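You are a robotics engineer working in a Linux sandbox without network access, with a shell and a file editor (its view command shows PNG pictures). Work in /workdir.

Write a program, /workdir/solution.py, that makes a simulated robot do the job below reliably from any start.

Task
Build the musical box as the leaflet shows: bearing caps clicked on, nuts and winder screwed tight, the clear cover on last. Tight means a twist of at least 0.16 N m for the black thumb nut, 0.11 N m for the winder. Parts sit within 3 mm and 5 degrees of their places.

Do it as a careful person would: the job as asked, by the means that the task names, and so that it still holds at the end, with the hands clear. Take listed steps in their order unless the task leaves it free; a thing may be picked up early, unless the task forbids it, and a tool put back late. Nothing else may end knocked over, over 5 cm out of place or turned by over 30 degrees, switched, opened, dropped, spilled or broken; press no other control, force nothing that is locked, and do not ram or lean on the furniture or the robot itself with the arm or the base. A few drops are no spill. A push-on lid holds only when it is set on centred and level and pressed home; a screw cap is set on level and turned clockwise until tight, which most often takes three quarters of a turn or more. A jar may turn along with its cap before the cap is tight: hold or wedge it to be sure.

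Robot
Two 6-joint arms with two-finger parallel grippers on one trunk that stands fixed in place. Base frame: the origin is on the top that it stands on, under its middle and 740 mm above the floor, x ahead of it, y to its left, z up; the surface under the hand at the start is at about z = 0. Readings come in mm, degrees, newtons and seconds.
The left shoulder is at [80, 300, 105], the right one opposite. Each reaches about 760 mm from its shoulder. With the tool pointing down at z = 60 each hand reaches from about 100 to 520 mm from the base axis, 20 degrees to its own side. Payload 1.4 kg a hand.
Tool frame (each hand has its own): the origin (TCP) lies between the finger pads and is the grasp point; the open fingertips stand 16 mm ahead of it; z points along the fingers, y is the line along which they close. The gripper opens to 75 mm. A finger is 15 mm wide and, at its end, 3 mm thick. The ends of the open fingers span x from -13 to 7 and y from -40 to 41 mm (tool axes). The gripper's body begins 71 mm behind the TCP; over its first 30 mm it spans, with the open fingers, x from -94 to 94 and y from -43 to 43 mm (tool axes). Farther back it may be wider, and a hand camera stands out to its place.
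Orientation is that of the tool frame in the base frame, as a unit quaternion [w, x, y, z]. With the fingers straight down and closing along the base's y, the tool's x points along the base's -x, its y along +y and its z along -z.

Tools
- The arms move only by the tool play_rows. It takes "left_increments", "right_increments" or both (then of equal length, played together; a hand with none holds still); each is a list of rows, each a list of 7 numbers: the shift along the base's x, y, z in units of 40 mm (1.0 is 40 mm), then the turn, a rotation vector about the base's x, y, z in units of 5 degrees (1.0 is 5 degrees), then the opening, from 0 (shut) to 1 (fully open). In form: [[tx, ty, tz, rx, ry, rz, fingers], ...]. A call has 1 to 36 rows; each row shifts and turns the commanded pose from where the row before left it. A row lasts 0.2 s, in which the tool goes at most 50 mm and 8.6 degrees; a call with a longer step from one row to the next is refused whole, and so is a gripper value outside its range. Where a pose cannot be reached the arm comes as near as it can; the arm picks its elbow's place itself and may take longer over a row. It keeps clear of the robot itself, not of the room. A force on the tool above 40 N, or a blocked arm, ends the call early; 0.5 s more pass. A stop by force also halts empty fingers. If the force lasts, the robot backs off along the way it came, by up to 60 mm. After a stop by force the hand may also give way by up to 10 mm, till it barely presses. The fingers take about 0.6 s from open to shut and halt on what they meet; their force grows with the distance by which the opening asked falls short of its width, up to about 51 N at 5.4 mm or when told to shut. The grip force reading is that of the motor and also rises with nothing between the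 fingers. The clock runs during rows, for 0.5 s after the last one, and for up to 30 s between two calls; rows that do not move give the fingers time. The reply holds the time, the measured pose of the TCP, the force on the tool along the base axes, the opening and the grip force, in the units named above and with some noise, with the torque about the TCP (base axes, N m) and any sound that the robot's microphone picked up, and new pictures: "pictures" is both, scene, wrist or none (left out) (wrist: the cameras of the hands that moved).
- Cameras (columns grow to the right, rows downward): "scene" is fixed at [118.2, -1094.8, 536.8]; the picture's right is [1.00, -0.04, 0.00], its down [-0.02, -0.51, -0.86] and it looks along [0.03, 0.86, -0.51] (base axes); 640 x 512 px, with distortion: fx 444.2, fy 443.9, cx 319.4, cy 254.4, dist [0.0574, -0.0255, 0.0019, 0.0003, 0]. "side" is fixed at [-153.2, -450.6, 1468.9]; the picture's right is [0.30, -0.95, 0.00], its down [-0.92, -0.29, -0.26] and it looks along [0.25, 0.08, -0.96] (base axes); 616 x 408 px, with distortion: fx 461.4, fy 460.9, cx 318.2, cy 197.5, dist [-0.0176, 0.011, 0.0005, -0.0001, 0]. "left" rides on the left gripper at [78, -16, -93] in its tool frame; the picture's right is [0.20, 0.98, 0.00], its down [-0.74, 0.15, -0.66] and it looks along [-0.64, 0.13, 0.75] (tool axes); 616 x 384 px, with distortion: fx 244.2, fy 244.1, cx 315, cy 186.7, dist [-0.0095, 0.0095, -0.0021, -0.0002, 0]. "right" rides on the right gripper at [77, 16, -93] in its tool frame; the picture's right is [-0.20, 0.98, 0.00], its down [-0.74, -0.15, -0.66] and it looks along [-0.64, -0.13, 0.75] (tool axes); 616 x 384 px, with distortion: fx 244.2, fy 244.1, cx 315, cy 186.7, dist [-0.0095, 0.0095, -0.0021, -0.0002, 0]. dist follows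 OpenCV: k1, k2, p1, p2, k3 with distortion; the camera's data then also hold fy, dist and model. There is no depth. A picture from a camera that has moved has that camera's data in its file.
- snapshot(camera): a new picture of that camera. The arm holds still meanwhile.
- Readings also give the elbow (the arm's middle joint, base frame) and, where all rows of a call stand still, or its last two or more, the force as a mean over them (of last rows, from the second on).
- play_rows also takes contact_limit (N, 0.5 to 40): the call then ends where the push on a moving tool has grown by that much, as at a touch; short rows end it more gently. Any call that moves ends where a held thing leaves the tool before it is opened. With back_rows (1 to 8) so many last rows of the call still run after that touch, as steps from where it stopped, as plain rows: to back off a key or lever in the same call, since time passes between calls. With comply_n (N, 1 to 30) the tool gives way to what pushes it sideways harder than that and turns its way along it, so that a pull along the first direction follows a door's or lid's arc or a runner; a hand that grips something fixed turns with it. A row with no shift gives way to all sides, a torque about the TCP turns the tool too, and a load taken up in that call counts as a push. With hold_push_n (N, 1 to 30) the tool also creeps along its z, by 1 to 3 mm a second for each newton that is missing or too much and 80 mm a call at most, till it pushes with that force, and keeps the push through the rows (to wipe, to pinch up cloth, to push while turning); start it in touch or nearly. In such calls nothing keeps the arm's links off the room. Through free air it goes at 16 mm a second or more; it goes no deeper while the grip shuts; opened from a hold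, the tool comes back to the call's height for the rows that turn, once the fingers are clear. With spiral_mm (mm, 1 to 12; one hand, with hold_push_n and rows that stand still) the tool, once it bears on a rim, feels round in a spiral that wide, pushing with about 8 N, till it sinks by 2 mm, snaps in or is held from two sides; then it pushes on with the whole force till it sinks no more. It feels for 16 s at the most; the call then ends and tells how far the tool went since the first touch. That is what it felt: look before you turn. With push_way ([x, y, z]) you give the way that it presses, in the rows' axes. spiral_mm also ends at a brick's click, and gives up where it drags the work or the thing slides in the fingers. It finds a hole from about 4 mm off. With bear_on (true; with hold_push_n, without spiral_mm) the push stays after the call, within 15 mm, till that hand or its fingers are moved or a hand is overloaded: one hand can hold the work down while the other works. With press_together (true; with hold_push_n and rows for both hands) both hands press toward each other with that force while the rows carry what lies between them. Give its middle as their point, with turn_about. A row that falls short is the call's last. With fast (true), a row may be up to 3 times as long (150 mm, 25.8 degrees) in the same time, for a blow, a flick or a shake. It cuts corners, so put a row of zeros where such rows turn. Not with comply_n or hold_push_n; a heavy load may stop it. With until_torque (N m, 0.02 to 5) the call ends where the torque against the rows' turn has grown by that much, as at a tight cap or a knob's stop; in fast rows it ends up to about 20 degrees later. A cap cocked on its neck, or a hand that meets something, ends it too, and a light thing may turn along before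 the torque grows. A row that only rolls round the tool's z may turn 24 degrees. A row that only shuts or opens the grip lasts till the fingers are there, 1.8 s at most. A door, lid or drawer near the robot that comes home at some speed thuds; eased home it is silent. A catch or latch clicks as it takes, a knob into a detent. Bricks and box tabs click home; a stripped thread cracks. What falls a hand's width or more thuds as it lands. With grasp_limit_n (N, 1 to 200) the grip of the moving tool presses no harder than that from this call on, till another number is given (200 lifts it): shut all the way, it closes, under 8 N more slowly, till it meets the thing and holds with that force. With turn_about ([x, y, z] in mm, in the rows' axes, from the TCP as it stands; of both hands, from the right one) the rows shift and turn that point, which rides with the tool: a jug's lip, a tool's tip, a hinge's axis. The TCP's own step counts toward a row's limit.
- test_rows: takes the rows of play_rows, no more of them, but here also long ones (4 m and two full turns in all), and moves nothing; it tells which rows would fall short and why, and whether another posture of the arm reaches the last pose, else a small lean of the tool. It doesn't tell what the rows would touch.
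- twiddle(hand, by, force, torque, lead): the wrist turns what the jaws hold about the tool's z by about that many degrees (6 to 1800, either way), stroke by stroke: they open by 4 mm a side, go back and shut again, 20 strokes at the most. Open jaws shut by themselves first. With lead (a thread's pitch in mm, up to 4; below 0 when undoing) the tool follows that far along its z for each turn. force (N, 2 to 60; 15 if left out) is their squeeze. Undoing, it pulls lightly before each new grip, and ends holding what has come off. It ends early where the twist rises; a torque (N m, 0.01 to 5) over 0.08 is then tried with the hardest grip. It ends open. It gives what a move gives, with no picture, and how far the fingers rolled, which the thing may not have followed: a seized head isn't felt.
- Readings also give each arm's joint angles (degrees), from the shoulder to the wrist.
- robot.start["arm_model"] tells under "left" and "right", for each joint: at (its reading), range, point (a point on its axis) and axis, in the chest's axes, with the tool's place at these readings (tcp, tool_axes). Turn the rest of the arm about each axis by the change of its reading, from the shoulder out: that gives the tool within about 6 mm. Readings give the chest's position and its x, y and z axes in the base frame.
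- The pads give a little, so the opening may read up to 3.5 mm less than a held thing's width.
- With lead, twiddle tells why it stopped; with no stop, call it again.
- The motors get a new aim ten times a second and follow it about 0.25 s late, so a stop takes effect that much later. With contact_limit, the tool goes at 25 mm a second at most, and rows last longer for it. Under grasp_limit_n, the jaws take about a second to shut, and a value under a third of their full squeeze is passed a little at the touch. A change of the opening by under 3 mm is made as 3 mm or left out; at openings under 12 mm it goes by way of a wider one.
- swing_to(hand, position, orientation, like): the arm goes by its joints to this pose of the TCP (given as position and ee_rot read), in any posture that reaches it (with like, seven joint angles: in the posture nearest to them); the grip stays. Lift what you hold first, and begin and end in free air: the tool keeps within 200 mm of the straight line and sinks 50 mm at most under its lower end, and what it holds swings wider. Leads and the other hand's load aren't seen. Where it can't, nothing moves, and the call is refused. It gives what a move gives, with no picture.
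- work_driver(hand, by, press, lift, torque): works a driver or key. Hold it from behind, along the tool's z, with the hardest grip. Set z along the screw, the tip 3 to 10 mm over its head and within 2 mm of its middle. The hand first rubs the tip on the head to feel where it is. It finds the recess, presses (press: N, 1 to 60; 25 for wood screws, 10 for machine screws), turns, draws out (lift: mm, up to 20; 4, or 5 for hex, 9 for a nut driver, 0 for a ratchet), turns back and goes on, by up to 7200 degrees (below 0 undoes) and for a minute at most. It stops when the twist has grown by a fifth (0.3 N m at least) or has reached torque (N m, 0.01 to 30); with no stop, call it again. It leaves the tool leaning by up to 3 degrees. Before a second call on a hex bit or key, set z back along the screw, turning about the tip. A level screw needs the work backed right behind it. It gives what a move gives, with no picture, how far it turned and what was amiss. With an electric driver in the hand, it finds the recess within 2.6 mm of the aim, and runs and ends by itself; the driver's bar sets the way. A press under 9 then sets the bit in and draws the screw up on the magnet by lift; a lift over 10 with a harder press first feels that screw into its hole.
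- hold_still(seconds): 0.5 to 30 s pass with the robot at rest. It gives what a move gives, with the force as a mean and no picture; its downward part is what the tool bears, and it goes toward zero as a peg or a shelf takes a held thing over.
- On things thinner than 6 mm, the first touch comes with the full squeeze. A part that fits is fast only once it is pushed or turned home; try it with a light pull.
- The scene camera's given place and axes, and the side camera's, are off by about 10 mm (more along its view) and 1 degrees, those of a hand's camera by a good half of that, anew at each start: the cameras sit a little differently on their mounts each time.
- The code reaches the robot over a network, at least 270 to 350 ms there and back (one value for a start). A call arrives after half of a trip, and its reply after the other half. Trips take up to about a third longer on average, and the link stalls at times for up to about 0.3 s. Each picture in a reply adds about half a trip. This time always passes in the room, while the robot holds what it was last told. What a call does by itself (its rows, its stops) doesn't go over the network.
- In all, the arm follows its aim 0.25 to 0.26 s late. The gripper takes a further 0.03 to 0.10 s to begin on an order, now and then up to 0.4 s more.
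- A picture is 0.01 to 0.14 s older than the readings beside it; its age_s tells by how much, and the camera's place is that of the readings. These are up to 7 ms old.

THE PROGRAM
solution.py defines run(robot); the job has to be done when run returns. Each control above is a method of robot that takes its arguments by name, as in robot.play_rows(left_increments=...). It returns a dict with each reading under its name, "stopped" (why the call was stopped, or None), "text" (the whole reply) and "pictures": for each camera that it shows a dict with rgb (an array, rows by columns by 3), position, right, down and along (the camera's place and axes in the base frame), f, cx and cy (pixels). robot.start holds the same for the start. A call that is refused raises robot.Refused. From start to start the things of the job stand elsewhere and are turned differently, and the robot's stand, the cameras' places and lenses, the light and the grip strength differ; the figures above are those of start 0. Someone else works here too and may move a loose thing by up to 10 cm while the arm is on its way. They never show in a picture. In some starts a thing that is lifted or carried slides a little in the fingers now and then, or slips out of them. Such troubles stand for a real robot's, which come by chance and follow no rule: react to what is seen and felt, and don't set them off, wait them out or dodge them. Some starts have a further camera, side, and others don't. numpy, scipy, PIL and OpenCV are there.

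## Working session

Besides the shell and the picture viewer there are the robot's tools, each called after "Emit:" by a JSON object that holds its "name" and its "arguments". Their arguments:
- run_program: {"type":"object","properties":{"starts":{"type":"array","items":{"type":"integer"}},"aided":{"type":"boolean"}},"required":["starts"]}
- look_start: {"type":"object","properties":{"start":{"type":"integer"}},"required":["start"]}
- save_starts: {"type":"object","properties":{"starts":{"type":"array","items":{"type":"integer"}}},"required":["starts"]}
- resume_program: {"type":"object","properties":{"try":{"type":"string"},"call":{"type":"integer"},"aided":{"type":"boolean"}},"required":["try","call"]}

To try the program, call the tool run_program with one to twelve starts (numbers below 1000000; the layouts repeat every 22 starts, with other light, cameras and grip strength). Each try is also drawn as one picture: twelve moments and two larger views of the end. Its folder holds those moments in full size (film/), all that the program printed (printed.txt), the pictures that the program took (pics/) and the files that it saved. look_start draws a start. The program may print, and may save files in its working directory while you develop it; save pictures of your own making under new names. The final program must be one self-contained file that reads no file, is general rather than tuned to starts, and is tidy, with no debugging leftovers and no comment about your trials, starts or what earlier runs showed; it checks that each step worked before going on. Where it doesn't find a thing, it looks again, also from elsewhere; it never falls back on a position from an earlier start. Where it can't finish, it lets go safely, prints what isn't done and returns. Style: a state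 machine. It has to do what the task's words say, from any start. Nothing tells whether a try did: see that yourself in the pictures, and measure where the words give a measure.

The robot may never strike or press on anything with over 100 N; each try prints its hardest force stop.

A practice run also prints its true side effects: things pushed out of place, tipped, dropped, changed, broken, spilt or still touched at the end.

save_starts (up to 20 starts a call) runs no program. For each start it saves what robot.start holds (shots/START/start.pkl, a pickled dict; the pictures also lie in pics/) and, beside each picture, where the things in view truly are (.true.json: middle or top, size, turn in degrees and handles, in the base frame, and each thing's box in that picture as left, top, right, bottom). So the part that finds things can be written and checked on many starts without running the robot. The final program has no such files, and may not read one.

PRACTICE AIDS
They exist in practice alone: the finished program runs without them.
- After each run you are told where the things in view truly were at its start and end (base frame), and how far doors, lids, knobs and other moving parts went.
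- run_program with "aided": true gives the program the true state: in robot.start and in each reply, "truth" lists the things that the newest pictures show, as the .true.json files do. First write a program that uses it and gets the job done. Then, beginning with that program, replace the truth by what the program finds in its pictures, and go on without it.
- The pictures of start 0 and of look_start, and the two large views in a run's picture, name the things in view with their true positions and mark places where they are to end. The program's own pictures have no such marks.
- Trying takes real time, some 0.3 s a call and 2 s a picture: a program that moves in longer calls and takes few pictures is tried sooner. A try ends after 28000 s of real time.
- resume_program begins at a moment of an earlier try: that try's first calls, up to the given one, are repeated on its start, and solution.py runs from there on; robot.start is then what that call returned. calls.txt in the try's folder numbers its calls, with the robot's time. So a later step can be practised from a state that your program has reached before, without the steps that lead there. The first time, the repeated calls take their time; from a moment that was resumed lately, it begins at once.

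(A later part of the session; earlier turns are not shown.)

```bash
cd /workdir; cat src/d_*.py src/e_*.py
```

```text
# ---------------------------------------------------------------- pictures

COLOURS = ["table", "black", "steel", "white", "brass", "walnut", "blue", "red", "copper", "pine", "wire"]


def ramp(value, low, high):
    return np.clip((value - low) / (high - low), 0, 1)


def channel_of(colour):
    return 8 + COLOURS.index(colour)


class Picture:
    """One picture of a hand's camera, with its edge and colour maps."""

    def __init__(self, data, arm):
        self.arm, self.joints, self.gap, self.load = arm, arm.joints, arm.gap, arm.load
        self.rgb = np.asarray(data["rgb"])
        self.height, self.width = self.rgb.shape[:2]
        self.K = np.array([[data["f"], 0, data["cx"]], [0, data.get("fy", data["f"]), data["cy"]], [0, 0, 1]], float)
        self.dist = np.array(data.get("dist", np.zeros(5)), float)
        smooth = cv2.GaussianBlur(np.float32(self.rgb / 255) ** 0.75 * 255, (0, 0), 0.7)
        gx, gy = cv2.Scharr(smooth, cv2.CV_32F, 1, 0), cv2.Scharr(smooth, cv2.CV_32F, 0, 1)
        self.slopes = [np.int16(np.rint(g)) for g in (gx, gy)]
        self.grain = 0.5 + 2.0 * float(np.percentile(np.linalg.norm(gx[::4, ::4] / 32, axis=2), 30))
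        self.pyramid = [np.dstack([np.int8(np.rint(127 * maps)) for maps in (self.edge_maps(gx / 32, gy / 32), self.colour_maps())])]
        self.colour = self.pyramid[0][..., 8:]

    def colour_maps(self):
        """How much each pixel looks like each material; the green table sets the white balance."""
        log = np.log(cv2.GaussianBlur(np.float32(self.rgb), (0, 0), 0.8) + 8)
        red, blue = log[..., 0] - log[..., 1], log[..., 2] - log[..., 1]
        green = (red < -0.09) & (red > -0.4) & (blue < 0) & (blue > -0.3) & (log[..., 1] > 3.7)
        r0, b0, l0 = (float(np.median(v[green])) for v in (red, blue, log[..., 1])) if green.mean() > 0.02 else (-0.2, -0.11, 4.7)
        red, blue, light = red - r0, blue - b0, log[..., 1] - l0
        thing = np.maximum(ramp(red / -r0, 0.3, 0.65), ramp(np.abs(blue), 0.15, 0.25))
        grey = thing * ramp(-red, -0.38, -0.3) * ramp(blue, -0.12, -0.02) * ramp(-blue, -0.35, -0.25)
        warm = ramp(red, 0.12, 0.22)
        maps = {"table": (1 - thing) * ramp(light, -1.3, -0.9),
                "black": grey * ramp(-light, 0.3, 0.55),
                "steel": grey * ramp(light, -0.75, -0.45),
                "white": grey * ramp(light, 0.2, 0.42),
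                "brass": warm * ramp(-blue - 1.2 * (red - 0.2), 0.08, 0.22),
                "walnut": ramp(red, 0.32, 0.45) * ramp(blue + 0.7 * red, -0.05, 0.08),
                "blue": ramp(blue, 0.25, 0.4),
                "red": ramp(red + blue, 0.35, 0.6) * ramp(red, 0.65, 0.85),
                "copper": ramp(red, 0.5, 0.62) * ramp(-blue, 0.15, 0.3),
                "pine": warm * ramp(-blue, 0.03, 0.1) * ramp(blue, -0.6, -0.42) * ramp(-red, -0.58, -0.48)}
        broad = cv2.morphologyEx(cv2.blur(maps["brass"], (3, 3)), cv2.MORPH_OPEN, np.ones((15, 15), np.uint8))
        maps["wire"] = np.maximum(0, maps["brass"] - 1.5 * cv2.dilate(broad, np.ones((7, 7), np.uint8)))
        return np.stack([maps[name] for name in COLOURS], -1)

    def edge_maps(self, gx, gy):
        """Edges by their direction, in 8 channels."""
        xx, yy, xy = (np.einsum("ijk,ijk->ij", a, b) for a, b in ((gx, gx), (gy, gy), (gx, gy)))
        total = xx + yy + 1e-6
        strength = total / (total + (3 * self.grain) ** 2)
        c, s = (xx - yy) / total, 2 * xy / total
        along = [np.maximum(0, c * math.cos(k * math.pi / 4) + s * math.sin(k * math.pi / 4)) for k in range(8)]
        edges = np.stack([strength * a * a * a for a in along], -1)
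        return cv2.GaussianBlur(edges - cv2.blur(edges, (21, 21)), (0, 0), 0.8)

    def read(self, uv, channel, level=0):
        """The edge and colour maps at some pixels, blurred over 2 ** level pixels."""
        while len(self.pyramid) <= level:
            self.pyramid.append(np.float16(cv2.pyrDown(np.float32(self.pyramid[-1]))))
        maps, at = self.pyramid[level], np.rint(uv / 2 ** level).astype(int)
        return np.float32(maps[np.clip(at[..., 1], 0, len(maps) - 1), np.clip(at[..., 0], 0, maps.shape[1] - 1), channel]) / 127

    def silhouette(self, shape, T):
        """For each pixel, the number of the solid that shows there, counted from 1; the shape is at T in the camera's frame."""
        image = np.zeros((self.height, self.width), np.uint8)
        for k in np.argsort([-np.linalg.norm(apply(T, solid.mean(0))) for solid in shape.solids]):
            points = apply(T, np.vstack([shape.solids[k], shape.points[shape.owner == k]]))
            if (points[:, 2] > 5).sum() > 2:
                cv2.fillConvexPoly(image, cv2.convexHull(np.int32(self.pixels(points[points[:, 2] > 5]) * 8)), int(k + 1), shift=3)
        return image

    def pixels(self, points):
        """Where points in the camera's frame show."""
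        depth = np.maximum(points[..., 2], 1.0)
        x, y = np.clip(points[..., 0] / depth, -2, 2), np.clip(points[..., 1] / depth, -2, 2)
        k1, k2, p1, p2, k3 = self.dist
        r = x * x + y * y
        gain = 1 + r * (k1 + r * (k2 + r * k3))
        return np.stack([self.K[0, 0] * (x * gain + 2 * p1 * x * y + p2 * (r + 2 * x * x)) + self.K[0, 2],
                         self.K[1, 1] * (y * gain + p1 * (r + 2 * y * y) + 2 * p2 * x * y) + self.K[1, 2]], -1)

    def rays(self, uv):
        flat_rays = cv2.undistortPoints(np.asarray(uv, float).reshape(-1, 1, 2), self.K, self.dist).reshape(-1, 2)
        return np.c_[flat_rays, np.ones(len(flat_rays))]

    def inside(self, uv, border=4):
        return (uv.min(-1) > border) & (uv[..., 0] < self.width - 1 - border) & (uv[..., 1] < self.height - 1 - border)

    def edges_near(self, uv, normals, reach):
        """Places (pixels along the normals) and strengths of the edges near some points."""
        t = np.arange(-reach - 2, reach + 2.01)
        at = np.float32(uv[:, None] + t[None, :, None] * normals[:, None])
        gx, gy = (cv2.remap(g, at[..., 0], at[..., 1], cv2.INTER_LINEAR) / 32 for g in self.slopes)
        nx, ny = normals[:, 0, None, None], normals[:, 1, None, None]
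        g = np.linalg.norm(gx * nx + gy * ny, axis=2)
        across = np.linalg.norm(gy * nx - gx * ny, axis=2)[:, 1:-1]
        a, b, c = g[:, :-2], g[:, 1:-1], g[:, 2:]
        peak = (b > a) & (b >= c) & (b > self.grain) & (across < 0.7 * b + 0.5 * self.grain)
        place = t[1:-1] + 0.5 * (a - c) / np.minimum(a - 2 * b + c, -1e-6)
        strength = b * b / (b * b + (2.5 * self.grain) ** 2) * np.minimum(b / 8, 1) ** 0.5
        return np.where(peak, place, 0), np.where(peak, strength, 0)


class Outline:
    """The edge points of a shape that a picture shows, with the shape at T in the camera's frame.

    others are the (shape, pose in the camera's frame) pairs that may stand in the way."""

    def __init__(self, picture, shape, T, others, most=2000):
        index, outer = shape.edges_from(inv(T)[:3, 3])
        whole = shape.weights[index].sum()
        skip = 1 + len(index) // most
        index, outer = index[::skip], outer[::skip]
        P = apply(T, shape.points[index])
        keep = (P[:, 2] > 15) & picture.inside(picture.pixels(P))
        for blocker, place, slack in [(shape, T, 0.2)] + [(s, p, -1.0) for s, p in others]:
            centre = apply(place, blocker.centre)
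            along = P @ centre / (P * P).sum(1)
            near = keep & (np.linalg.norm(P * np.clip(along, 0, 1)[:, None] - centre, axis=1) < blocker.radius + 2)
            if near.any():
                back = inv(place)
                keep[near] = ~blocker.hides(apply(back, P[near]), back[:3, 3], slack)
        self.index, self.outer, P = index[keep], outer[keep], P[keep]
        self.points, self.colours = shape.points[self.index], shape.colours[shape.owner[self.index]]
        self.uv = picture.pixels(P)
        self.slope = np.stack([(picture.pixels(P + 0.01 * axis) - self.uv) / 0.01 for axis in T[:3, :3].T], -1)
        tangent = np.einsum("nij,nj->ni", self.slope, shape.tangents[self.index])
        scale = np.linalg.norm(tangent, axis=1) + 1e-9
        self.normals = tangent[:, ::-1] * (-1, 1) / scale[:, None]
        outward = np.einsum("nij,nj->ni", self.slope, shape.normals[0][self.index] + shape.normals[1][self.index])
        self.normals *= np.where((outward * self.normals).sum(1) < 0, -1, 1)[:, None]
        self.weights = shape.weights[self.index] * np.minimum(1, scale / 1.5) * np.where(self.outer, 1, 0.6)
        self.share = skip * shape.weights[self.index].sum() / max(whole, 1e-9)

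    def jacobian(self):
        """Pixels that each point moves along its normal for a twist of the shape."""
        g = np.einsum("ni,nij->nj", self.normals, self.slope)
        return np.c_[g, np.cross(self.points, g) * math.pi / 180]


def search(picture, shape, T, spread, others):
    """The twist within spread (a covariance) at which the shape's edges and colours fit best."""
    random = np.random.default_rng(0)
    best, cloud, stiffness = np.zeros(6), spread, np.linalg.inv(spread + 1e-4 * np.eye(6))
    for _ in range(9):
        seen = Outline(picture, shape, T @ twist(best), others, 400)
        if len(seen.index) < 8:
            break
        A = seen.jacobian()
        wobble = math.sqrt(np.mean(((A @ cloud) * A).sum(1)))
        if wobble < 0.9:
            break
        level = int(np.clip(math.log2(wobble / 1.6), 0, 4))
        values, vectors = np.linalg.eigh(cloud)
        tries = best + random.standard_normal((500, 6)) * np.sqrt(np.maximum(values, 0)) @ vectors.T
        P = np.einsum("kij,nj->kni", T[:3, :3] @ spin(tries[:, 3:]), seen.points) + apply(T, tries[:, :3])[:, None]
        uv = picture.pixels(P)
        direction = np.rint(np.arctan2(seen.normals[:, 1], seen.normals[:, 0]) / (math.pi / 8)).astype(int) % 8
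        channel = np.array([channel_of(c) if c else 0 for c in seen.colours])
        reach = seen.normals * max(2.0, 1.5 * 2 ** level)
        contrast = (picture.read(uv - reach, channel, level) - picture.read(uv + reach, channel, level)) * (seen.outer & (channel > 0))
        score = (picture.read(uv, direction, level) * 1.5 ** level + 0.6 * contrast) @ seen.weights / seen.weights.sum()
        score -= 0.003 * ((tries @ stiffness) * tries).sum(1)
        top = tries[np.argsort(-score)[:30]]
        rank = 1 / np.arange(2, 32)
        best = rank @ top / rank.sum()
        cloud = 0.8 * np.cov(top.T) + 0.15 * cloud
    return best


class Fit:
    """A shape's pose settled on a picture's edges, beginning at T @ twist(begin).

    spread is the covariance about T that was known before."""

    def __init__(self, picture, shape, T, spread, others, begin=np.zeros(6)):
        stiffness = np.linalg.inv(spread + 1e-4 * np.eye(6))
        self.move, self.support, self.share, self.surprise = np.array(begin, float), 0.0, 0.0, 0.0
        self.information, self.pull = np.zeros((6, 6)), np.zeros(6)
        for reach, blur in ((4, 1.8), (3, 1.1), (2, 0.7)):
            self.T = T @ twist(self.move)
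            seen = Outline(picture, shape, self.T, others)
            if len(seen.index) < 8:
                return
            A = np.c_[seen.jacobian(), seen.outer]
            places, strengths = picture.edges_near(seen.uv, seen.normals, reach)
            step = np.zeros(7)
            for _ in range(4):
                vote = strengths * np.exp(-0.5 * ((places - (A @ step)[:, None]) / blur) ** 2)
                votes = vote.sum(1)
                found = votes / (votes + 0.15)
                weighted = A.T * (seen.weights * found / (0.5 + blur * blur))
                H, g = weighted @ A, weighted @ ((vote * places).sum(1) / (votes + 1e-9))
                H[6, 6] += 1 / 0.25 ** 2
                prior = np.zeros((7, 7))
                prior[:6, :6] = stiffness
                step = np.linalg.solve(H + prior, g - np.r_[stiffness @ self.move, 0])
            self.information = H[:6, :6] - np.outer(H[:6, 6], H[6, :6]) / H[6, 6]
            self.pull = g[:6] - H[:6, 6] * g[6] / H[6, 6] + self.information @ self.move
            self.move = self.move + step[:6]
        self.T, self.share = T @ twist(self.move), seen.share
        self.support = float(seen.weights @ found / seen.weights.sum())
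        self.surprise = math.sqrt(self.move @ stiffness @ self.move)


def likeness(picture, shape, T, others, only=COLOURS):
    """How far the shape at T covers its own colours (or only some), how far these end at its outline,
    and how much table shows round it."""
    own = picture.silhouette(shape, T)
    hidden, away = np.zeros(own.shape, bool), np.linalg.norm(apply(T, shape.centre))
    for blocker, place in others:
        towards = apply(place, blocker.corners)
        if np.linalg.norm(towards, axis=1).min() < away + shape.radius and blocker is not BASE:
            cover = picture.silhouette(blocker, place) > 0
            hidden |= cover & ((own == 0) | blocker.hides(apply(inv(place) @ T, [shape.centre]), inv(place)[:3, 3], -3.0)[0]
                               | (np.linalg.norm(towards.mean(0)) < away))
    near, far = (cv2.dilate(np.uint8(own > 0), np.ones((size, size), np.uint8)) > 0 for size in (3, 11))
    channels = np.array([0] + [COLOURS.index(c) if c in only else 0 for c in shape.colours])
    rows, columns = np.nonzero((channels[own] > 0) & ~hidden)
    ring = picture.colour[far & ~near & ~hidden] / 127
    if len(rows) < 10 or len(ring) < 10:
        return 0.0, 0.0, 0.0
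    inside = picture.colour[rows, columns, channels[own[rows, columns]]].mean() / 127
    return float(inside), 1 - float(ring[:, np.unique(channels[channels > 0])].max(1).mean()), float(ring[:, 0].mean())


# ---------------------------------------------------------------- what is believed: a Kalman filter over the arms' errors and the things' poses

def variance(*sigmas):
    return np.diag(np.square(np.array(sigmas, float)))


class Body:
    """A thing with its pose: in the base frame, or in the tool's frame while an arm holds it.

    slot and scale are where the filter keeps the pose's error, and how much larger than its model the thing looks."""

    def __init__(self, name, shape, slot, scale):
        self.name, self.shape, self.slot, self.scale = name, shape, slot, scale
        self.T, self.holder, self.seat = None, None, None

    def own(self, spread):
        """A spread along the base's axes, or about the pads of the arm that holds the body, in the body's own frame."""
        turned = adjoint(inv(self.T) @ shift(*(PAD if self.holder else self.T[:3, 3])))
        return turned @ spread @ turned.T


class Belief:
    """Each arm has errors of its joints' zeros, a sag, errors of its camera's mount and of its own stand,
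    and a rest that holds near one posture only."""

    JOINTS, MOUNT, LOCAL, STAND = slice(0, 9), slice(9, 15), slice(15, 21), slice(21, 27)
    ARM_SPREAD = variance(0.8, 1.0, 1.2, 2.5, 2.0, 3.0, 0.5, 0.5, 0.5, 7, 5, 7, 0.4, 0.4, 0.4,
                          0.6, 0.6, 0.6, 0.2, 0.2, 0.2, 9, 5, 5, 0.7, 0.8, 0.1)

    def __init__(self):
        self.x, self.P = np.zeros(0), np.zeros((0, 0))
        self.bodies, self.base = [], None

    def allot(self, spread):
        slot = slice(len(self.x), len(self.x) + len(spread))
        self.x, self.P = np.pad(self.x, (0, len(spread))), np.pad(self.P, (0, len(spread)))
        self.P[slot, slot] = spread
        return slot

    def add(self, name, shape):
        self.bodies.append(Body(name, shape, self.allot(np.zeros((6, 6))), self.allot(variance(0.25 / shape.radius))))
        return self.bodies[-1]

    def put(self, body, T, spread, holder=None):
        """Forgets what was known of a body's pose."""
        body.T, body.holder, body.seat = T, holder, None
        self.P[body.slot], self.P[:, body.slot] = 0, 0
        self.loosen(body, spread)

    def loosen(self, body, spread):
        self.P[body.slot, body.slot] += body.own(spread)

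    def seat(self, body, seat):
        """The body now sits on the base, at this pose in the base's frame."""
        self.put(body, self.base.T @ seat, np.zeros((6, 6)))
        body.seat = seat

    def doubt(self, arm):
        """Allows that an arm is farther off in its posture than is usual."""
        local = self.part(arm, self.LOCAL)
        self.P[local, local] += variance(3, 3, 3, 1, 1, 1)

    def part(self, arm, which):
        return slice(arm.slot.start + which.start, arm.slot.start + which.stop)

    @staticmethod
    def joint_errors(q):
        """How each joint's error follows from the zeros and the sag in the posture q."""
        frames = links(q, 1)
        out = about(2, q[0])[:, 0]
        ahead = [(apply(frames[-1], (-30, 0, -100)) - frames[i][:3, 3]) @ out for i in (1, 2, 3)]
        return np.c_[np.eye(6), np.pad(np.diag(ahead) / 400, ((1, 2), (0, 0)))]

    def true_joints(self, arm, q):
        return q + self.joint_errors(q) @ self.x[arm.slot][self.JOINTS]

    def stand(self, arm):
        return arm.foot @ twist(self.x[arm.slot][self.STAND]) @ inv(arm.foot)

    def tool(self, arm, q):
        """Where the tool truly is when the joints read q."""
        return self.stand(arm) @ links(self.true_joints(arm, q), arm.side)[-1] @ twist(self.x[arm.slot][self.LOCAL])

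    def reading_for(self, arm, T):
        """The joint readings at which the tool truly is at T."""
        true = joints_for(inv(self.stand(arm)) @ T @ inv(twist(self.x[arm.slot][self.LOCAL])), arm.side)
        q = true
        for _ in range(2):
            q = q + true - self.true_joints(arm, q)
        return q

    def rough_readings(self, arm, T):
        """The same for an array of poses, to half a degree."""
        return joints_for(inv(self.stand(arm)) @ T, arm.side) - self.x[arm.slot][:6]

    def mount(self, arm):
        return twist(self.x[arm.slot][self.MOUNT]) @ arm.mount

    def camera(self, picture):
        return self.tool(picture.arm, picture.joints) @ self.mount(picture.arm)

    def where(self, body):
        if body.seat is not None:
            return self.base.T @ body.seat
        return body.T if body.holder is None else self.tool(body.holder, body.holder.joints) @ body.T

    def travel(self, arm, q):
        """The arm is now in the posture q: the farther it went, the less of the local error holds."""
        kept = math.exp(-np.abs((q - arm.believed_at) * (1, 1, 1, 0.7, 0.7, 0.4)).max() / 30)
        local = self.part(arm, self.LOCAL)
        self.x[local] *= kept
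        self.P[local] *= kept
        self.P[:, local] *= kept
        self.P[local, local] += (1 - kept * kept) * self.ARM_SPREAD[self.LOCAL, self.LOCAL]
        arm.believed_at = q

    def drift(self, arm, q, T):
        """How the errors of an arm in the posture q move a frame T that is thought to ride with its tool."""
        H = np.zeros((6, len(self.x)))
        frames = links(self.true_joints(arm, q), arm.side)
        axes = np.array([f[:3, a] * s for f, a, s in zip(frames, (2, 1, 1, 1, 0, 2), (arm.side, 1, 1, 1, -arm.side, -arm.side))])
        screws = np.c_[np.cross([f[:3, 3] for f in frames[:6]], axes) * math.pi / 180, axes].T
        H[:, self.part(arm, self.STAND)] = adjoint(inv(T) @ arm.foot)
        H[:, self.part(arm, self.JOINTS)] = adjoint(inv(T) @ self.stand(arm)) @ screws @ self.joint_errors(q)
        H[:, self.part(arm, self.LOCAL)] = adjoint(inv(T) @ self.tool(arm, q))
        return H

    def expect(self, picture, body):
        """A body's pose as the camera should see it, and how that depends on the state."""
        arm = picture.arm
        if body.holder is arm:
            in_tool, H = body.T, np.zeros((6, len(self.x)))
        else:
            T = self.where(body)
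            in_tool, H = inv(self.tool(arm, picture.joints)) @ T, -self.drift(arm, picture.joints, T)
            if body.holder is not None:
                H += self.drift(body.holder, body.holder.joints, T)
        seen = inv(self.mount(arm)) @ in_tool
        ray = inv(seen)[:3, 3] - body.shape.centre
        H[:, self.part(arm, self.MOUNT)] = -adjoint(inv(in_tool))
        H[:, body.slot], H[:3, body.scale.start] = np.eye(6), ray
        return seen @ shift(*ray * self.x[body.scale]), H

    def blockers(self, picture, but=None):
        """All that may hide something in the picture, placed in the camera's frame."""
        arm = picture.arm
        from_tool, from_world = inv(self.mount(arm)), inv(self.camera(picture))
        found = [(shape, from_tool @ T) for shape, T in gripper_blockers(picture.gap)]
        for body in self.bodies:
            if body is not but and body.T is not None:
                found.append((body.shape, from_tool @ body.T if body.holder is arm else from_world @ self.where(body)))
            if body.holder not in (None, arm):
                found += [(shape, from_world @ body.holder.tool @ T) for shape, T in gripper_blockers(body.holder.gap)]
        return found

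    def unexplained(self, picture):
        """The pixels that show nothing known."""
        return np.max([picture.silhouette(*blocker) for blocker in self.blockers(picture)], 0) == 0

    def measure(self, picture, body, pinned=None, spread=None):
        """Fits a body to a picture near where it is expected.

        pinned tells to how many mm its line of sight is known; spread takes the place of what the filter knows."""
        self.travel(picture.arm, picture.joints)
        T, H = self.expect(picture, body)
        spread = H @ self.P @ H.T if spread is None else body.own(spread)
        if pinned:
            across = np.linalg.svd([inv(T)[:3, 3] - body.shape.centre])[2][1:] @ adjoint(shift(*-body.shape.centre))[:3]
            spread -= spread @ across.T @ np.linalg.solve(across @ spread @ across.T + pinned ** 2 * np.eye(2), across @ spread)
        others = self.blockers(picture, body)
        fit = Fit(picture, body.shape, T, spread, others, search(picture, body.shape, T, spread, others))
        fit.H = H
        return fit

    def update(self, H, information, pull):
        PH = self.P @ H.T
        gain = PH @ np.linalg.inv(np.eye(len(H)) + information @ H @ PH)
        self.x += gain @ pull
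        self.P -= gain @ information @ PH.T
        self.P = (self.P + self.P.T) / 2
        for body in self.bodies:
            if body.T is not None:
                body.T = body.T @ twist(self.x[body.slot])
            self.x[body.slot] = 0

    def learn(self, fit):
        """Takes a fit in, allowing for the models' own errors."""
        sight = inv(fit.T)[:3, 3]
        rough = variance(0.12, 0.12, 0.12, 0.08, 0.08, 0.08)
        rough[:3, :3] += np.outer(sight, sight) * 0.003 ** 2
        soften = np.linalg.inv(np.eye(6) + fit.information @ rough)
        self.update(fit.H, soften @ fit.information, soften @ fit.pull)

    def feel(self, arm, point, height, sigma=0.35):
        """Takes in that a point of the tool, or of its load if it has one, touches something that high."""
        H = self.drift(arm, arm.joints, shift(*point))[2:3]
        if arm.load is not None:
            H[:, arm.load.slot] = adjoint(inv(shift(*point)) @ self.where(arm.load))[2]
        self.update(H, np.eye(1) / sigma ** 2, np.array([height - point[2]]) / sigma ** 2)

    def see_fingers(self, picture):
        """Finds how the camera sits on its mount from where the open fingers show."""
        lines = FingerLines(picture.gap)
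        T, H = inv(self.mount(picture.arm)), np.zeros((6, len(self.x)))
        H[:, self.part(picture.arm, self.MOUNT)] = -np.eye(6)
        spread = H @ self.P @ H.T
        fits = [Fit(picture, lines, T, spread, (), search(picture, lines, T, spread * wider, ())) for wider in (1, 1.5, 2.5)]
        fit = max(fits, key=lambda f: f.support)
        fit.H = H
        if fit.support > 0.6:
            self.learn(fit)
        return fit.support > 0.6
```

```bash
cd /workdir; cat src/f_*.py src/g_*.py
```

```text
# ---------------------------------------------------------------- the arms

ROW_MM, ROW_DEGREES, MOST_ROWS = 45.0, 8.0, 36


class Setback(Exception):
    """Something did not go as planned."""


def rows_needed(a, b, mm=ROW_MM):
    distance, angle = apart(a, b)
    return max(distance / mm, angle / ROW_DEGREES)


def rows_along(way, opening):
    return [np.r_[(b[:3, 3] - a[:3, 3]) / 40, spin_of(b[:3, :3] @ a[:3, :3].T) / 5, opening / FULL_GAP].round(6).tolist()
            for a, b in zip(way, way[1:])]


def between(a, b, share):
    return pose(spin(share * spin_of(b[:3, :3] @ a[:3, :3].T)) @ a[:3, :3], a[:3, 3] + share * (b[:3, 3] - a[:3, 3]))


class Arm:
    """One arm. Poses given to it are true ones; the belief turns them into readings.

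    load is the body that it holds, grasp the grip with which it took that; clicks counts those heard during its moves."""

    def __init__(self, name, robot, belief):
        self.name, self.robot, self.belief = name, robot, belief
        self.side = 1 if name == "right" else -1
        self.slot, self.foot = belief.allot(belief.ARM_SPREAD), mirrored(shift(*COLUMN[:2]), self.side)
        self.load, self.grasp, self.opening, self.clicks, self.believed_at = None, None, FULL_GAP, 0, np.zeros(6)
        self.note(robot.start)
        camera = robot.start["pictures"][name]
        u, _, vt = np.linalg.svd(np.array([camera["right"], camera["down"], camera["along"]], float).T)
        self.mount = inv(self.reading) @ pose(u @ vt, camera["position"])

    def note(self, reply):
        w, x, y, z = reply[self.name + "_ee_rot"]
        self.reading = pose(Rotation.from_quat([x, y, z, w]).as_matrix(), reply[self.name + "_position"])
        self.joints = joints_for(self.reading, self.side)
        if np.isnan(self.joints).any():
            self.joints = np.array(reply[self.name + "_joint angles"])[[0, 1, 3, 4, 5, 6]]
        self.gap, self.reply = reply[self.name + "_finger_gap"], reply
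        self.belief.travel(self, self.joints)

    @property
    def tool(self):
        return self.belief.tool(self, self.joints)

    def holds(self, width):
        return max(2.0, width - 5.5) < self.gap < width + 4.5

    def reading_at(self, q):
        return links(q, self.side)[-1]

    def reading_for(self, T):
        q = self.belief.reading_for(self, T)
        if leeway(q) < 0.5:
            raise Setback("the arm does not reach there")
        return self.reading_at(q)

    def play(self, readings=(), rest=1, look=False, origin=None, then=None, **options):
        """Goes through the readings, a row each, stays for some rows, and then may set another opening.

        The rows count from the origin, or else from where the tool is. Returns why it was stopped, if it was."""
        way = [self.reading if origin is None else origin, *readings]
        rows = rows_along(way + way[-1:] * rest, self.opening) + ([] if then is None else rows_along(way[-1:] * 2, then))
        while rows:
            count = math.ceil(len(rows) / math.ceil(len(rows) / MOST_ROWS))
            if look and count == len(rows):
                options["pictures"] = "wrist"
            try:
                self.note(self.robot.play_rows(**{self.name + "_increments": rows[:count]}, **options))
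            except self.robot.Refused as refusal:
                raise Setback(f"a move was refused: {refusal}") from refusal
            rows = rows[count:]
            self.clicks += bool(re.search("heard:.*(snap|click)", self.reply["text"]))
            if self.load is not None and self.opening == 0 and self.gap < max(2.0, self.grasp.width - 8):
                raise Setback("it slipped out of the fingers")
            if self.reply["stopped"]:
                return self.reply["stopped"]
            if "out of reach" in self.reply["text"] and (rows or max(apart(self.reading, way[-1])) > 2.5):
                raise Setback("the arm fell short")
        self.opening = self.opening if then is None else then
        return None

    def readings_through(self, postures):
        """A reading for each row of a way that goes from posture to posture by the joints."""
        corners = [self.joints, *postures]
        fine = np.vstack([np.linspace(a, b, 20, endpoint=False) for a, b in zip(corners, corners[1:])] + corners[-1:])
        poses = [self.reading_at(q) for q in fine]
        gone = np.cumsum([0] + [rows_needed(a, b) for a, b in zip(poses, poses[1:])])
        marks = np.linspace(0, gone[-1], math.ceil(gone[-1] + 1e-6) + 1)[1:]
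        return [self.reading_at([np.interp(mark, gone, joint) for joint in fine.T]) for mark in marks]

    def follow(self, postures, **options):
        if self.play(self.readings_through(postures), **options):
            raise Setback("the arm was stopped on its way")

    def keeps_off_body(self, readings, last=MOST_ROWS):
        """Asks the robot whether the last so many rows of a way keep clear of its own body."""
        way = [self.reading, *readings[::-math.ceil(len(readings) / MOST_ROWS)][::-1]]
        try:
            answer = self.robot.test_rows(**{self.name + "_increments": rows_along(way, self.opening)})["text"]
        except self.robot.Refused:
            return True
        short = re.search(r"short: row ([\d, ]+).*robot's body", answer)
        return not short or int(short[1].split(",")[-1]) < len(way) - last

    def probe(self, T, step, **options):
        """Goes straight towards T, so many mm a row. Returns why it was stopped, if it was."""
        end = self.reading_for(T)
        count = math.ceil(rows_needed(self.reading, end, step) + 1e-6)
        return self.play([between(self.reading, end, (i + 1) / count) for i in range(count)], **options)

    def glide(self, T, step=15.0, **options):
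        if self.probe(T, step, **options):
            raise Setback("the arm was stopped on its way")

    def grip(self, opening, **options):
        self.opening = float(np.clip(opening, 0, FULL_GAP))
        self.play(**options)

    def picture(self):
        """The picture that came with the last reply, or else a new one."""
        if self.name not in (self.reply.get("pictures") or {}):
            self.play(look=True)
        return Picture(self.reply["pictures"][self.name], self)


# ---------------------------------------------------------------- keeping clear of things

HOVER = 30.0
GRIPPER_CORNERS = np.vstack([FINGER_END, FINGER_ROOT, PALM.corners, CAMERA.corners])
SILHOUETTE = np.unique(np.c_[GRIPPER_CORNERS, np.ones(len(GRIPPER_CORNERS))], axis=0)
POLE = Shape([("", rod(56, 0, 45)), ("", rod(43, 45, 75)), ("", np.vstack([rod(22, 75, 76, 15), rod(22, 699, 700, -229)]))], step=10)
PILLAR = Shape([("", rod(54, 0, 70)), ("", slab(38, 101, 0, 20))], step=10)
NEIGHBOURS = Shape([("", box(-95, 260, 200, 520, 0, 75))], step=10)


def polar(azimuth, reach, height, pitch=4.0):
    """The posture with the tool that far from the arm's column; azimuths count towards the other arm."""
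    return joints_for(pose(facing(azimuth, pitch), (*(COLUMN[:2] + reach * about(2, azimuth)[:2, 0]), height)), 1)


TUCKED, PARKED = polar(0, 210, 175), polar(-55, 200, 170)


def separation(shape, T, other, place, least=30.0):
    """About how far two placed shapes are apart, up to least; negative if they overlap."""
    if np.linalg.norm(apply(T, shape.centre) - apply(place, other.centre)) < shape.radius + other.radius + least:
        for a, b, relative in ((shape, other, inv(place) @ T), (other, shape, inv(T) @ place)):
            points, margin = apply(relative, a.probes), max(least, 0)
            points = points[((points > b.bounds[0] - margin) & (points < b.bounds[1] + margin)).all(1)]
            if len(points):
                least = min(least, float(b.distance(points).min()))
    return least


class Bulk:
    """The room that an arm takes up with its tool at T: solids for the hand and its load, balls for the links."""

    RADII = np.array([46, 40, 34, 34, 38] + [45] * 6 + [29] * 7 + [38], float)
    WRIST, UPPER_ARM = slice(0, 5), slice(11, 19)

    def __init__(self, arm, T, gap, load=None, q=None):
        self.arm, self.T = arm, T
        self.solids = [(FINGER_SHAPES[s], T @ shift(y=s * gap / 2), 0) for s in (1, -1)] + [(PALM, T, 2), (CAMERA, T, 2)]
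        if load is not None:
            self.solids.append((load.shape, T @ load.T, 0))
        frames = links(joints_for(T, arm.side) if q is None else q, arm.side)
        shoulder, elbow, bend, wrist = (frame[:3, 3] for frame in frames[1:5])
        self.centres = np.array([apply(frames[6], (-44, 0, -115)), wrist, *apply(frames[4], [(-55, 0, 0), (55, 0, 0)]), (wrist + bend) / 2,
                                 *np.linspace(bend, elbow, 6), *np.linspace(elbow, shoulder, 9)[1:-1], apply(frames[0], (13, 0, 0))])

    def height(self):
        return min(lowest(T, shape.corners)[2] for shape, T, _ in self.solids)

    def from_shape(self, shape, place, least):
        if lowest(-place, shape.corners)[2] < least + 3 - (self.centres[:11, 2] - self.RADII[:11]).min():
            least = min(least, float((shape.distance(apply(inv(place), self.centres[:11])) - self.RADII[:11]).min()) - 3)
        for solid, T, margin in self.solids:
            least = separation(solid, T, shape, place, least + margin) - margin
        return least

    def from_balls(self, centres, radii, links_):
        least = (np.linalg.norm(self.centres[links_, None] - centres, axis=2) - self.RADII[links_, None] - radii).min()
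        return min(least, *[(shape.distance(apply(inv(T), centres)) - radii).min() for shape, T, _ in self.solids])

    def clearance(self, obstacles, other=None, least=25.0):
        """The room that is left to the obstacles, to the arm's own upper part and to the other arm, up to least."""
        least = min(least, self.from_balls(self.centres[self.UPPER_ARM], self.RADII[self.UPPER_ARM], self.WRIST))
        if other is not None:
            least = min(least, self.from_balls(other.centres, self.RADII, slice(None)) - 5)
            obstacles = obstacles + [(shape, T) for shape, T, _ in other.solids]
        for shape, place in obstacles:
            least = self.from_shape(shape, place, least)
        return least


def joint_distance(a, b):
    return np.abs((b - a) * (1, 1, 1, 0.6, 0.6, 0.3)).max()


class Room:
    """What the arms have to keep clear of, and ways around it.

    mishaps are tool poses at which something went wrong; margin is the room that open fingers must have."""

    def __init__(self, belief, arms, table):
        self.belief, self.arms, self.table, self.mishaps, self.margin = belief, arms, table, [], 1.0
        self.trunk = [(POLE, np.eye(4))] + [(PILLAR, arm.foot) for arm in arms]
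        self.fixtures = list(self.trunk)

    def other(self, arm):
        return self.arms[self.arms[0] is arm]

    def obstacles(self, but=None):
        return self.fixtures + [(body.shape, self.belief.where(body)) for body in self.belief.bodies
                                if body.T is not None and body.holder is None and body is not but]

    def freedom(self, arm, tools):
        return leeway(self.belief.rough_readings(arm, tools))

    def bulk(self, arm, q):
        return Bulk(arm, self.belief.tool(arm, q), max(arm.gap, arm.opening), arm.load, q)

    def near_body(self, arm, readings):
        """Whether the hand comes so near the robot itself that only the robot can tell if it may."""
        return any(Bulk(arm, T, arm.gap).clearance(self.trunk, least=32) < 32 for T in readings)

    def may_reach(self, arm, T):
        """Whether the robot lets the tool come down to T."""
        low, high = (self.belief.rough_readings(arm, raised(T, height)) for height in (-3, HOVER))
        return (min(leeway(low), leeway(high)) < 0 or not self.near_body(arm, [T])
                or arm.keeps_off_body(arm.readings_through([np.r_[high[0], TUCKED[1:]], high]) + [arm.reading_at(low)], 2))

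    def way(self, arm, goal):
        """Postures that lead to the goal (joint readings) in free air."""
        obstacles, other = self.obstacles(), self.bulk(self.other(arm), self.other(arm).joints)

        def room_at(q):
            bulk = self.bulk(arm, q)
            return min(bulk.height() - 20, bulk.clearance(obstacles, other))

        def detours(q):
            reach = max(200.0, np.linalg.norm(arm.reading_at(q)[:2, 3] - arm.foot[:2, 3]))
            up = [q - (0, math.degrees(height / reach), 0, 0, 0, 0) for height in (40, 100)]
            tucked = np.r_[q[0], TUCKED[1:5], q[5]]
            return [[], up[:1], up[1:], [tucked], [up[0], tucked]]

        def length(corners):
            return sum(joint_distance(a, b) + 3 for a, b in zip(corners, corners[1:]))

        def ease(a, b):
            """1 if there is plenty of room all the way from a to b, below 0 if there is too little."""
            key = (*a, *b)
            if key not in legs:
                legs[key] = 1.0 if leeway(b) > 0.5 else -1.0
                for q in np.linspace(a, b, 3 + int(joint_distance(a, b) / 2.5)):
                    if legs[key] >= 0:
                        needed, wanted = (min(most, *[room - less + rise * joint_distance(q, end) for end, room in ends])
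                                          for most, less, rise in ((5, 5, 0.4), (18, 1, 1)))
                        legs[key] = min(legs[key], (room_at(q) - needed) / (wanted - needed))
            return legs[key]

        legs, ends = {}, [(q, room_at(q)) for q in (arm.joints, goal)]
        outs, backs, random = detours(arm.joints), detours(goal), np.random.default_rng(0)
        ways = sorted(([arm.joints, *out, *back[::-1], goal] for out in outs for back in backs), key=length)
        for _ in range(40):
            via = polar((arm.joints[0] + goal[0]) / 2 + random.uniform(-40, 40), random.uniform(200, 340), random.uniform(150, 260), 20)
            ways.append([arm.joints, *outs[random.integers(3)], np.r_[via[:5], random.uniform(-100, 100)], *backs[random.integers(3)], goal])
        rated = []
        for corners in ways:
            rated.append(1.0)
            for a, b in zip(corners, corners[1:]):
                rated[-1] = min(rated[-1], ease(a, b)) if rated[-1] >= 0 else rated[-1]
            if rated[-1] >= max([0, *rated[:-1]]):
                readings = arm.readings_through(corners[1:])
                if self.near_body(arm, readings) and not arm.keeps_off_body(readings):
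                    rated[-1] = -1
            if max(rated) >= (1 if len(rated) < 25 else 0.7):
                break
        if max(rated) < 0:
            raise Setback("no free way for the arm")
        return ways[int(np.argmax(rated))][1:]

    def viewpoint(self, arm, point, distance, roll):
        """A free pose of the tool from which the camera sees a point well, with the wrist's roll near the given one; or None."""
        tools = np.array([pose(facing(yaw, pitch), point) @ shift(20, 0, -distance) for yaw in range(0, 360, 10) for pitch in (5, 15, 25, 35)])
        q = self.belief.rough_readings(arm, tools)
        costs = np.where(leeway(q) > 8, np.abs(q[:, 5] - roll) / 20 + 15 * (1 + tools[:, 2, 2]), np.inf)
        obstacles = self.obstacles()
        return next((tools[i] for i in np.argsort(costs)[:30]
                     if costs[i] < np.inf and Bulk(arm, tools[i], FULL_GAP).clearance(obstacles) > 12), None)

    def stroke(self, body, axis):
        """The arm and grip that can roll farthest round a part on an upright axis, and between which yaws."""
        obstacles, best = self.obstacles(body), (0, None)
        for grip in (grip for grip in KINDS[body.name].grips if grip.fitting):
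            tools = np.array([axis @ turn(2, yaw) @ grip.tool for yaw in range(0, 360, 5)])
            for arm in self.arms:
                free = np.minimum(self.freedom(arm, tools), self.freedom(arm, raised(tools, HOVER)) + 4) > 8
                if free.sum() - 8 * grip.cost > best[0]:
                    free = [ok and Bulk(arm, T, grip.opening).clearance(obstacles, least=3) > 2 for ok, T in zip(free, tools)] * 2
                    count, first = max((free[i:].index(False), i) for i in range(len(tools)))
                    if count - 8 * grip.cost > best[0]:
                        best = (count - 8 * grip.cost, (arm, grip, 5 * first, 5 * (first + count - 1)))
        if best[1] is None:
            raise Setback("no hand can turn it")
        return best[1]


# ---------------------------------------------------------------- routes: which hand takes a part how, and where it sets it down

LEG_COST, MIDDLE, STAND_OFF = 12.0, (190, -40), 45.0


def leaning(shape, rest, lean):
    T = turn(0, lean) @ rest
    return raised(T, -lowest(T, shape.corners)[2]) if lean else rest


class Leg:
    """One pick and put: the part, turned by twin, is taken with the grip, let go at release and comes to lie at rest."""

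    def __init__(self, arm, grip, twin, last=False, release=None, rest=None):
        self.arm, self.grip, self.twin, self.last, self.release, self.rest = arm, grip, twin, last, release, rest


class Holds:
    """What it costs each arm to hold a part at each of some poses, with each grip, in each of the part's twin turns.

    What the hand would run into is only worked out for those holds that come into question."""

    def __init__(self, room, obstacles, twins, grips, poses, hovers, gaps):
        self.room, self.obstacles, self.gaps, self.checked = room, obstacles, gaps, set()
        self.parked = [Bulk(arm, arm.reading_at(PARKED), FULL_GAP) for arm in room.arms]
        self.tools = np.array(poses)[:, None, None] @ (np.array(twins) @ np.array([grip.tool for grip in grips])[:, None])
        self.costs = np.full((2, *self.tools.shape[:3]), np.inf)
        usable = self.tools[..., 2, 2] < -0.4
        usable[usable] = (self.tools[usable][:, 2] @ SILHOUETTE.T).min(1) > -0.6
        low, high = self.tools[usable], self.tools[usable]
        high[:, 2, 3] += np.broadcast_to(np.reshape(hovers, (-1, 1, 1)), usable.shape)[usable]
        for arm, costs in zip(room.arms, self.costs):
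            q = room.belief.rough_readings(arm, low)
            free, behind_pole = np.minimum(leeway(q), room.freedom(arm, high) + 2), np.maximum(0, q[:, 0] - 95)
            costs[usable] = np.where(free > 6, 30 / np.maximum(free, 1) + 6 * (1 + low[:, 2, 2]) + behind_pole / 4, np.inf)

    def confirm(self, a, m, g, least):
        """Looks closely at the cheapest twin turns of a hold. Tells if its cost stands."""
        arm, costs = self.room.arms[a], self.costs[a, m, g]
        before = costs.min()
        while costs.min() < np.inf and (a, m, g, int(np.argmin(costs))) not in self.checked:
            s = int(np.argmin(costs))
            self.checked.add((a, m, g, s))
            T = self.tools[m, g, s]
            bulk = Bulk(arm, T, self.gaps[g])
            room = bulk.clearance(self.obstacles, self.parked[1 - a], least + 4) if bulk.height() > -0.6 else -99
            mishaps = sum(who is arm and max(np.divide(apart(T, there), (20, 14))) < 1 for who, there in self.room.mishaps)
            costs[s] += np.inf if room < least else 1.5 * (least + 4 - room) + 8 * mishaps
        return costs.min() < before + 0.3

    def allowed(self, a, m, g):
        """Tells if the robot itself allows the cheapest twin turn of a hold."""
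        s = np.argmin(self.costs[a, m, g])
        if not self.room.may_reach(self.room.arms[a], self.tools[m, g, s]):
            self.costs[a, m, g, s] = np.inf
        return self.costs[a, m, g, s] < np.inf


def picks(room, body, twins, grips):
    """The free ways to pick a body up where it lies, the cheapest first."""
    take = Holds(room, room.obstacles(body), twins, grips, [body.T], HOVER, [grip.opening for grip in grips])
    take.costs += np.array([grip.cost for grip in grips])[:, None]
    while take.costs.min() < np.inf:
        a, _, g, s = np.unravel_index(np.argmin(take.costs), take.costs.shape)
        if take.confirm(a, 0, g, room.margin) and np.argmin(take.costs[a, 0, g]) == s and take.allowed(a, 0, g):
            yield Leg(room.arms[a], grips[g], twins[s])
            take.costs[a, 0, g, s] = np.inf


def skewed(body, kind):
    """Slightly turned forms of the usual grips, for a part that lies in a tight spot."""
    grips = []
    for grip, twin in itertools.product(kind.grips, kind.twins):
        T = body.T @ twin @ grip.tool
        for yaw, pitch in itertools.product((-13, 0, 13), (-7, 0, 7)) if T[2, 2] < -0.4 else ():
            turned = pose(about(2, yaw) @ T[:3, :3] @ about(1, pitch), apply(T, PAD)) @ shift(*-PAD)
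            turned = raised(turned, lowest(T, FINGER_END)[2] - lowest(turned, FINGER_END)[2])
            grips.append(Grip(inv(body.T) @ turned, grip.width, grip.cost + abs(yaw) / 3, False, grip.span))
    return grips


def relays(room, body, rests):
    """Poses at which a body may be let go on free table, each with the pose in which it comes to lie."""
    table, found = room.table, []
    free = table.room(room.obstacles(body))
    spots = table.points[(free.flat > 16) & (table.points[:, 0] > 80)]
    yaws = [0] if len(KINDS[body.name].twins) == len(ROUND) else range(0, 360, 20)
    corners = apply(rests[0][0], body.shape.corners)
    footprint = np.linspace(corners.min(0), corners.max(0), 6)
    footprint = np.array([(x, y, 0) for x in footprint[:, 0] for y in footprint[:, 1]])
    margins = np.array([table.at(free, spots[:, None] + footprint @ about(2, yaw).T).min(1) for yaw in yaws]).T
    costs = np.linalg.norm(spots[:, :2] - MIDDLE, axis=1) - 4 * np.minimum(margins.max(1), 40)
    costs[margins.max(1) < 10] = np.inf
    for _ in range(16):
        if costs.min(initial=np.inf) < np.inf:
            i = np.argmin(costs)
            costs[np.linalg.norm(spots - spots[i], axis=1) < 50] = np.inf
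            found += [(flat(*spots[i, :2], 2.5, yaw) @ leaning(body.shape, rest, lean), flat(*spots[i], yaw) @ rest)
                      for rest, leans in rests for lean in leans for yaw, margin in zip(yaws, margins[i]) if margin > 10]
    return found


def way_back(room, body, origin):
    """The leg that puts a held body back where it lay, or else anywhere on the table."""
    arm = body.holder
    if room.freedom(arm, origin @ inv(body.T)) > 2 and abs(Bulk(arm, origin @ inv(body.T), arm.gap, body).height()) < 20:
        return Leg(arm, arm.grasp, np.eye(4), False, origin, origin)
    stations = relays(room, body, KINDS[body.name].rests)
    for release, rest in stations:
        T = release @ inv(body.T)
        if room.freedom(arm, T) > 4 and Bulk(arm, T, arm.gap).height() > 0 and Bulk(arm, T, arm.gap + 10).clearance(room.obstacles()) > 3:
            return Leg(arm, arm.grasp, np.eye(4), False, release, rest)
    raise Setback("there is no place to put it down")


class Route:
    """The cheapest chain of picks and puts that takes a part to its seat, by way of free spots on the table if need be.

    A hand may fail to reach both ends, or to turn the part as far as it has to be turned."""

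    def __init__(self, room, body, step):
        self.room, self.body, self.step, self.kind = room, body, step, KINDS[body.name]
        self.obstacles, self.here = room.obstacles(body), len(step.seats)
        seats = [room.belief.base.T @ seat for seat in step.seats]
        self.stations = [(raised(seat, step.drop), seat) for seat in seats] + [(body.T, body.T)]
        if self.solve(2 * LEG_COST):
            return
        self.stations += relays(room, body, self.kind.rests)
        if self.solve():
            return
        if body.holder or not self.solve(odd=[leg.grip for leg in itertools.islice(picks(room, body, ROUND[:1], skewed(body, self.kind)), 6)]):
            raise Setback("no hand can take it there")

    def solve(self, most=1e6, odd=()):
        """Looks for legs that cost no more than most. The odd grips serve for the first pick alone."""
        here, arms, twins, count, holder = self.here, self.room.arms, self.kind.twins, len(self.stations), self.body.holder
        usual, releases, rests = len(self.kind.grips), *zip(*self.stations)
        grips = [*self.kind.grips, *odd, *([Grip(inv(self.body.T), holder.grasp.width, 0, holder.grasp.fitting)] if holder else [])]
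        hovers = np.where(np.arange(count) < here, self.step.over - self.step.drop, HOVER)
        put = Holds(self.room, self.obstacles, twins, grips, releases, hovers, [grip.width + 5 for grip in grips])
        take = Holds(self.room, self.obstacles, twins, grips, rests, HOVER, [grip.opening for grip in grips])
        take.costs += np.array([grip.cost for grip in grips])[:, None] + LEG_COST
        take.costs[:, here + 1:, usual:] = np.inf
        put.costs += np.array([angle_between(a[2, :3], b[2, :3]) / 5 for a, b in self.stations])[:, None, None]
        put.costs[:, :here, [not grip.fitting for grip in grips]] = put.costs[:, here] = np.inf
        for _ in range(600):
            takes, puts = take.costs.min(3), put.costs.min(3)
            to_go = np.where(np.arange(count) < here, 0, np.inf)
            for _ in range(4):
                holding = (puts + to_go[:, None]).min(1)
                to_go[here:] = (takes + holding[:, None]).min((0, 2))[here:]
            hold = (arms.index(holder), len(grips) - 1) if holder else None
            if (holding[hold] + LEG_COST if hold else to_go[here]) > most:
                return False
            m, sound, self.legs, used = here, True, [], []
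            while m >= here and len(self.legs) < 5:
                a, g = hold or np.unravel_index(np.argmin(takes[:, m] + holding), holding.shape)
                end = int(np.argmin(puts[a, :, g] + to_go))
                sound &= (bool(hold) or take.confirm(a, m, g, self.room.margin)) & put.confirm(a, end, g, self.room.margin + (-1 if end < here else 3))
                self.legs.append(Leg(arms[a], grips[g], twins[np.argmin(take.costs[a, m, g])], end < here,
                                     *(T @ twins[np.argmin(put.costs[a, end, g])] for T in self.stations[end])))
                used += [(put, a, end, g)] + ([] if hold else [(take, a, m, g)])
                m, hold = end, None
            if sound and all(holds.allowed(*index) for holds, *index in used):
                return True
        return False


def meeting(room, giver, body, hold):
    """Where the giver, whose tool is at hold in the part's frame, can pass an upright grip of it to the other hand.

    Returns the part's pose and the taker's leg, or None."""
    taker, kind, random = room.other(giver), KINDS[body.name], np.random.default_rng(0)
    tools = np.tile(np.eye(4), (6000, 1, 1))
    angles = random.uniform((-20, -85, -180), (130, 0, 180), (len(tools), 3)) * (taker.side, 1, 1)
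    tools[:, :3, :3] = Rotation.from_euler("ZYZ", angles, degrees=True).as_matrix() @ DOWN
    tools[:, :3, 3] = random.uniform((180, -90, 130), (340, 90, 260), (len(tools), 3))
    free = np.minimum(room.freedom(taker, tools), room.freedom(taker, tools @ shift(z=-STAND_OFF)))
    options, obstacles = [], room.obstacles(body)
    for grip in kind.grips:
        for twin in kind.twins:
            given = tools @ inv(twin @ grip.tool) @ hold
            both = np.minimum(free, np.minimum(room.freedom(giver, given), room.freedom(giver, given @ shift(z=-STAND_OFF))))
            costs = np.where(both > 12, 60 / np.maximum(both, 1) + 3 * (tools @ taker.mount)[:, 2, 2] + tools[:, 2, 3] / 80, np.inf) + grip.cost
            options += [(costs[i], tools[i], given[i], grip, twin) for i in np.argsort(costs)[:25] if costs[i] < np.inf]
    for _, T, given, grip, twin in sorted(options, key=lambda option: option[0]):
        giving, taking = Bulk(giver, given, 18), Bulk(taker, T, grip.opening)
        if (min(giving.height(), taking.height()) > 50 and min(giving.clearance(obstacles), taking.clearance(obstacles)) > 20
                and min(taking.clearance([], giving), Bulk(taker, T, grip.width).clearance([], giving) + 2) > 2):
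            return given @ inv(hold), Leg(taker, grip, twin)
    return None


def pick_to_pass(room, body):
    """The leg with which a lying winder is best picked up so that the other hand can take it over by its wings."""
    for leg in itertools.chain(picks(room, body, HALF, FALLEN_WINDER.grips), picks(room, body, HALF[:1], skewed(body, FALLEN_WINDER))):
        if meeting(room, leg.arm, body, leg.twin @ leg.grip.tool):
            return leg
    raise Setback("no hand can pick it up")
```

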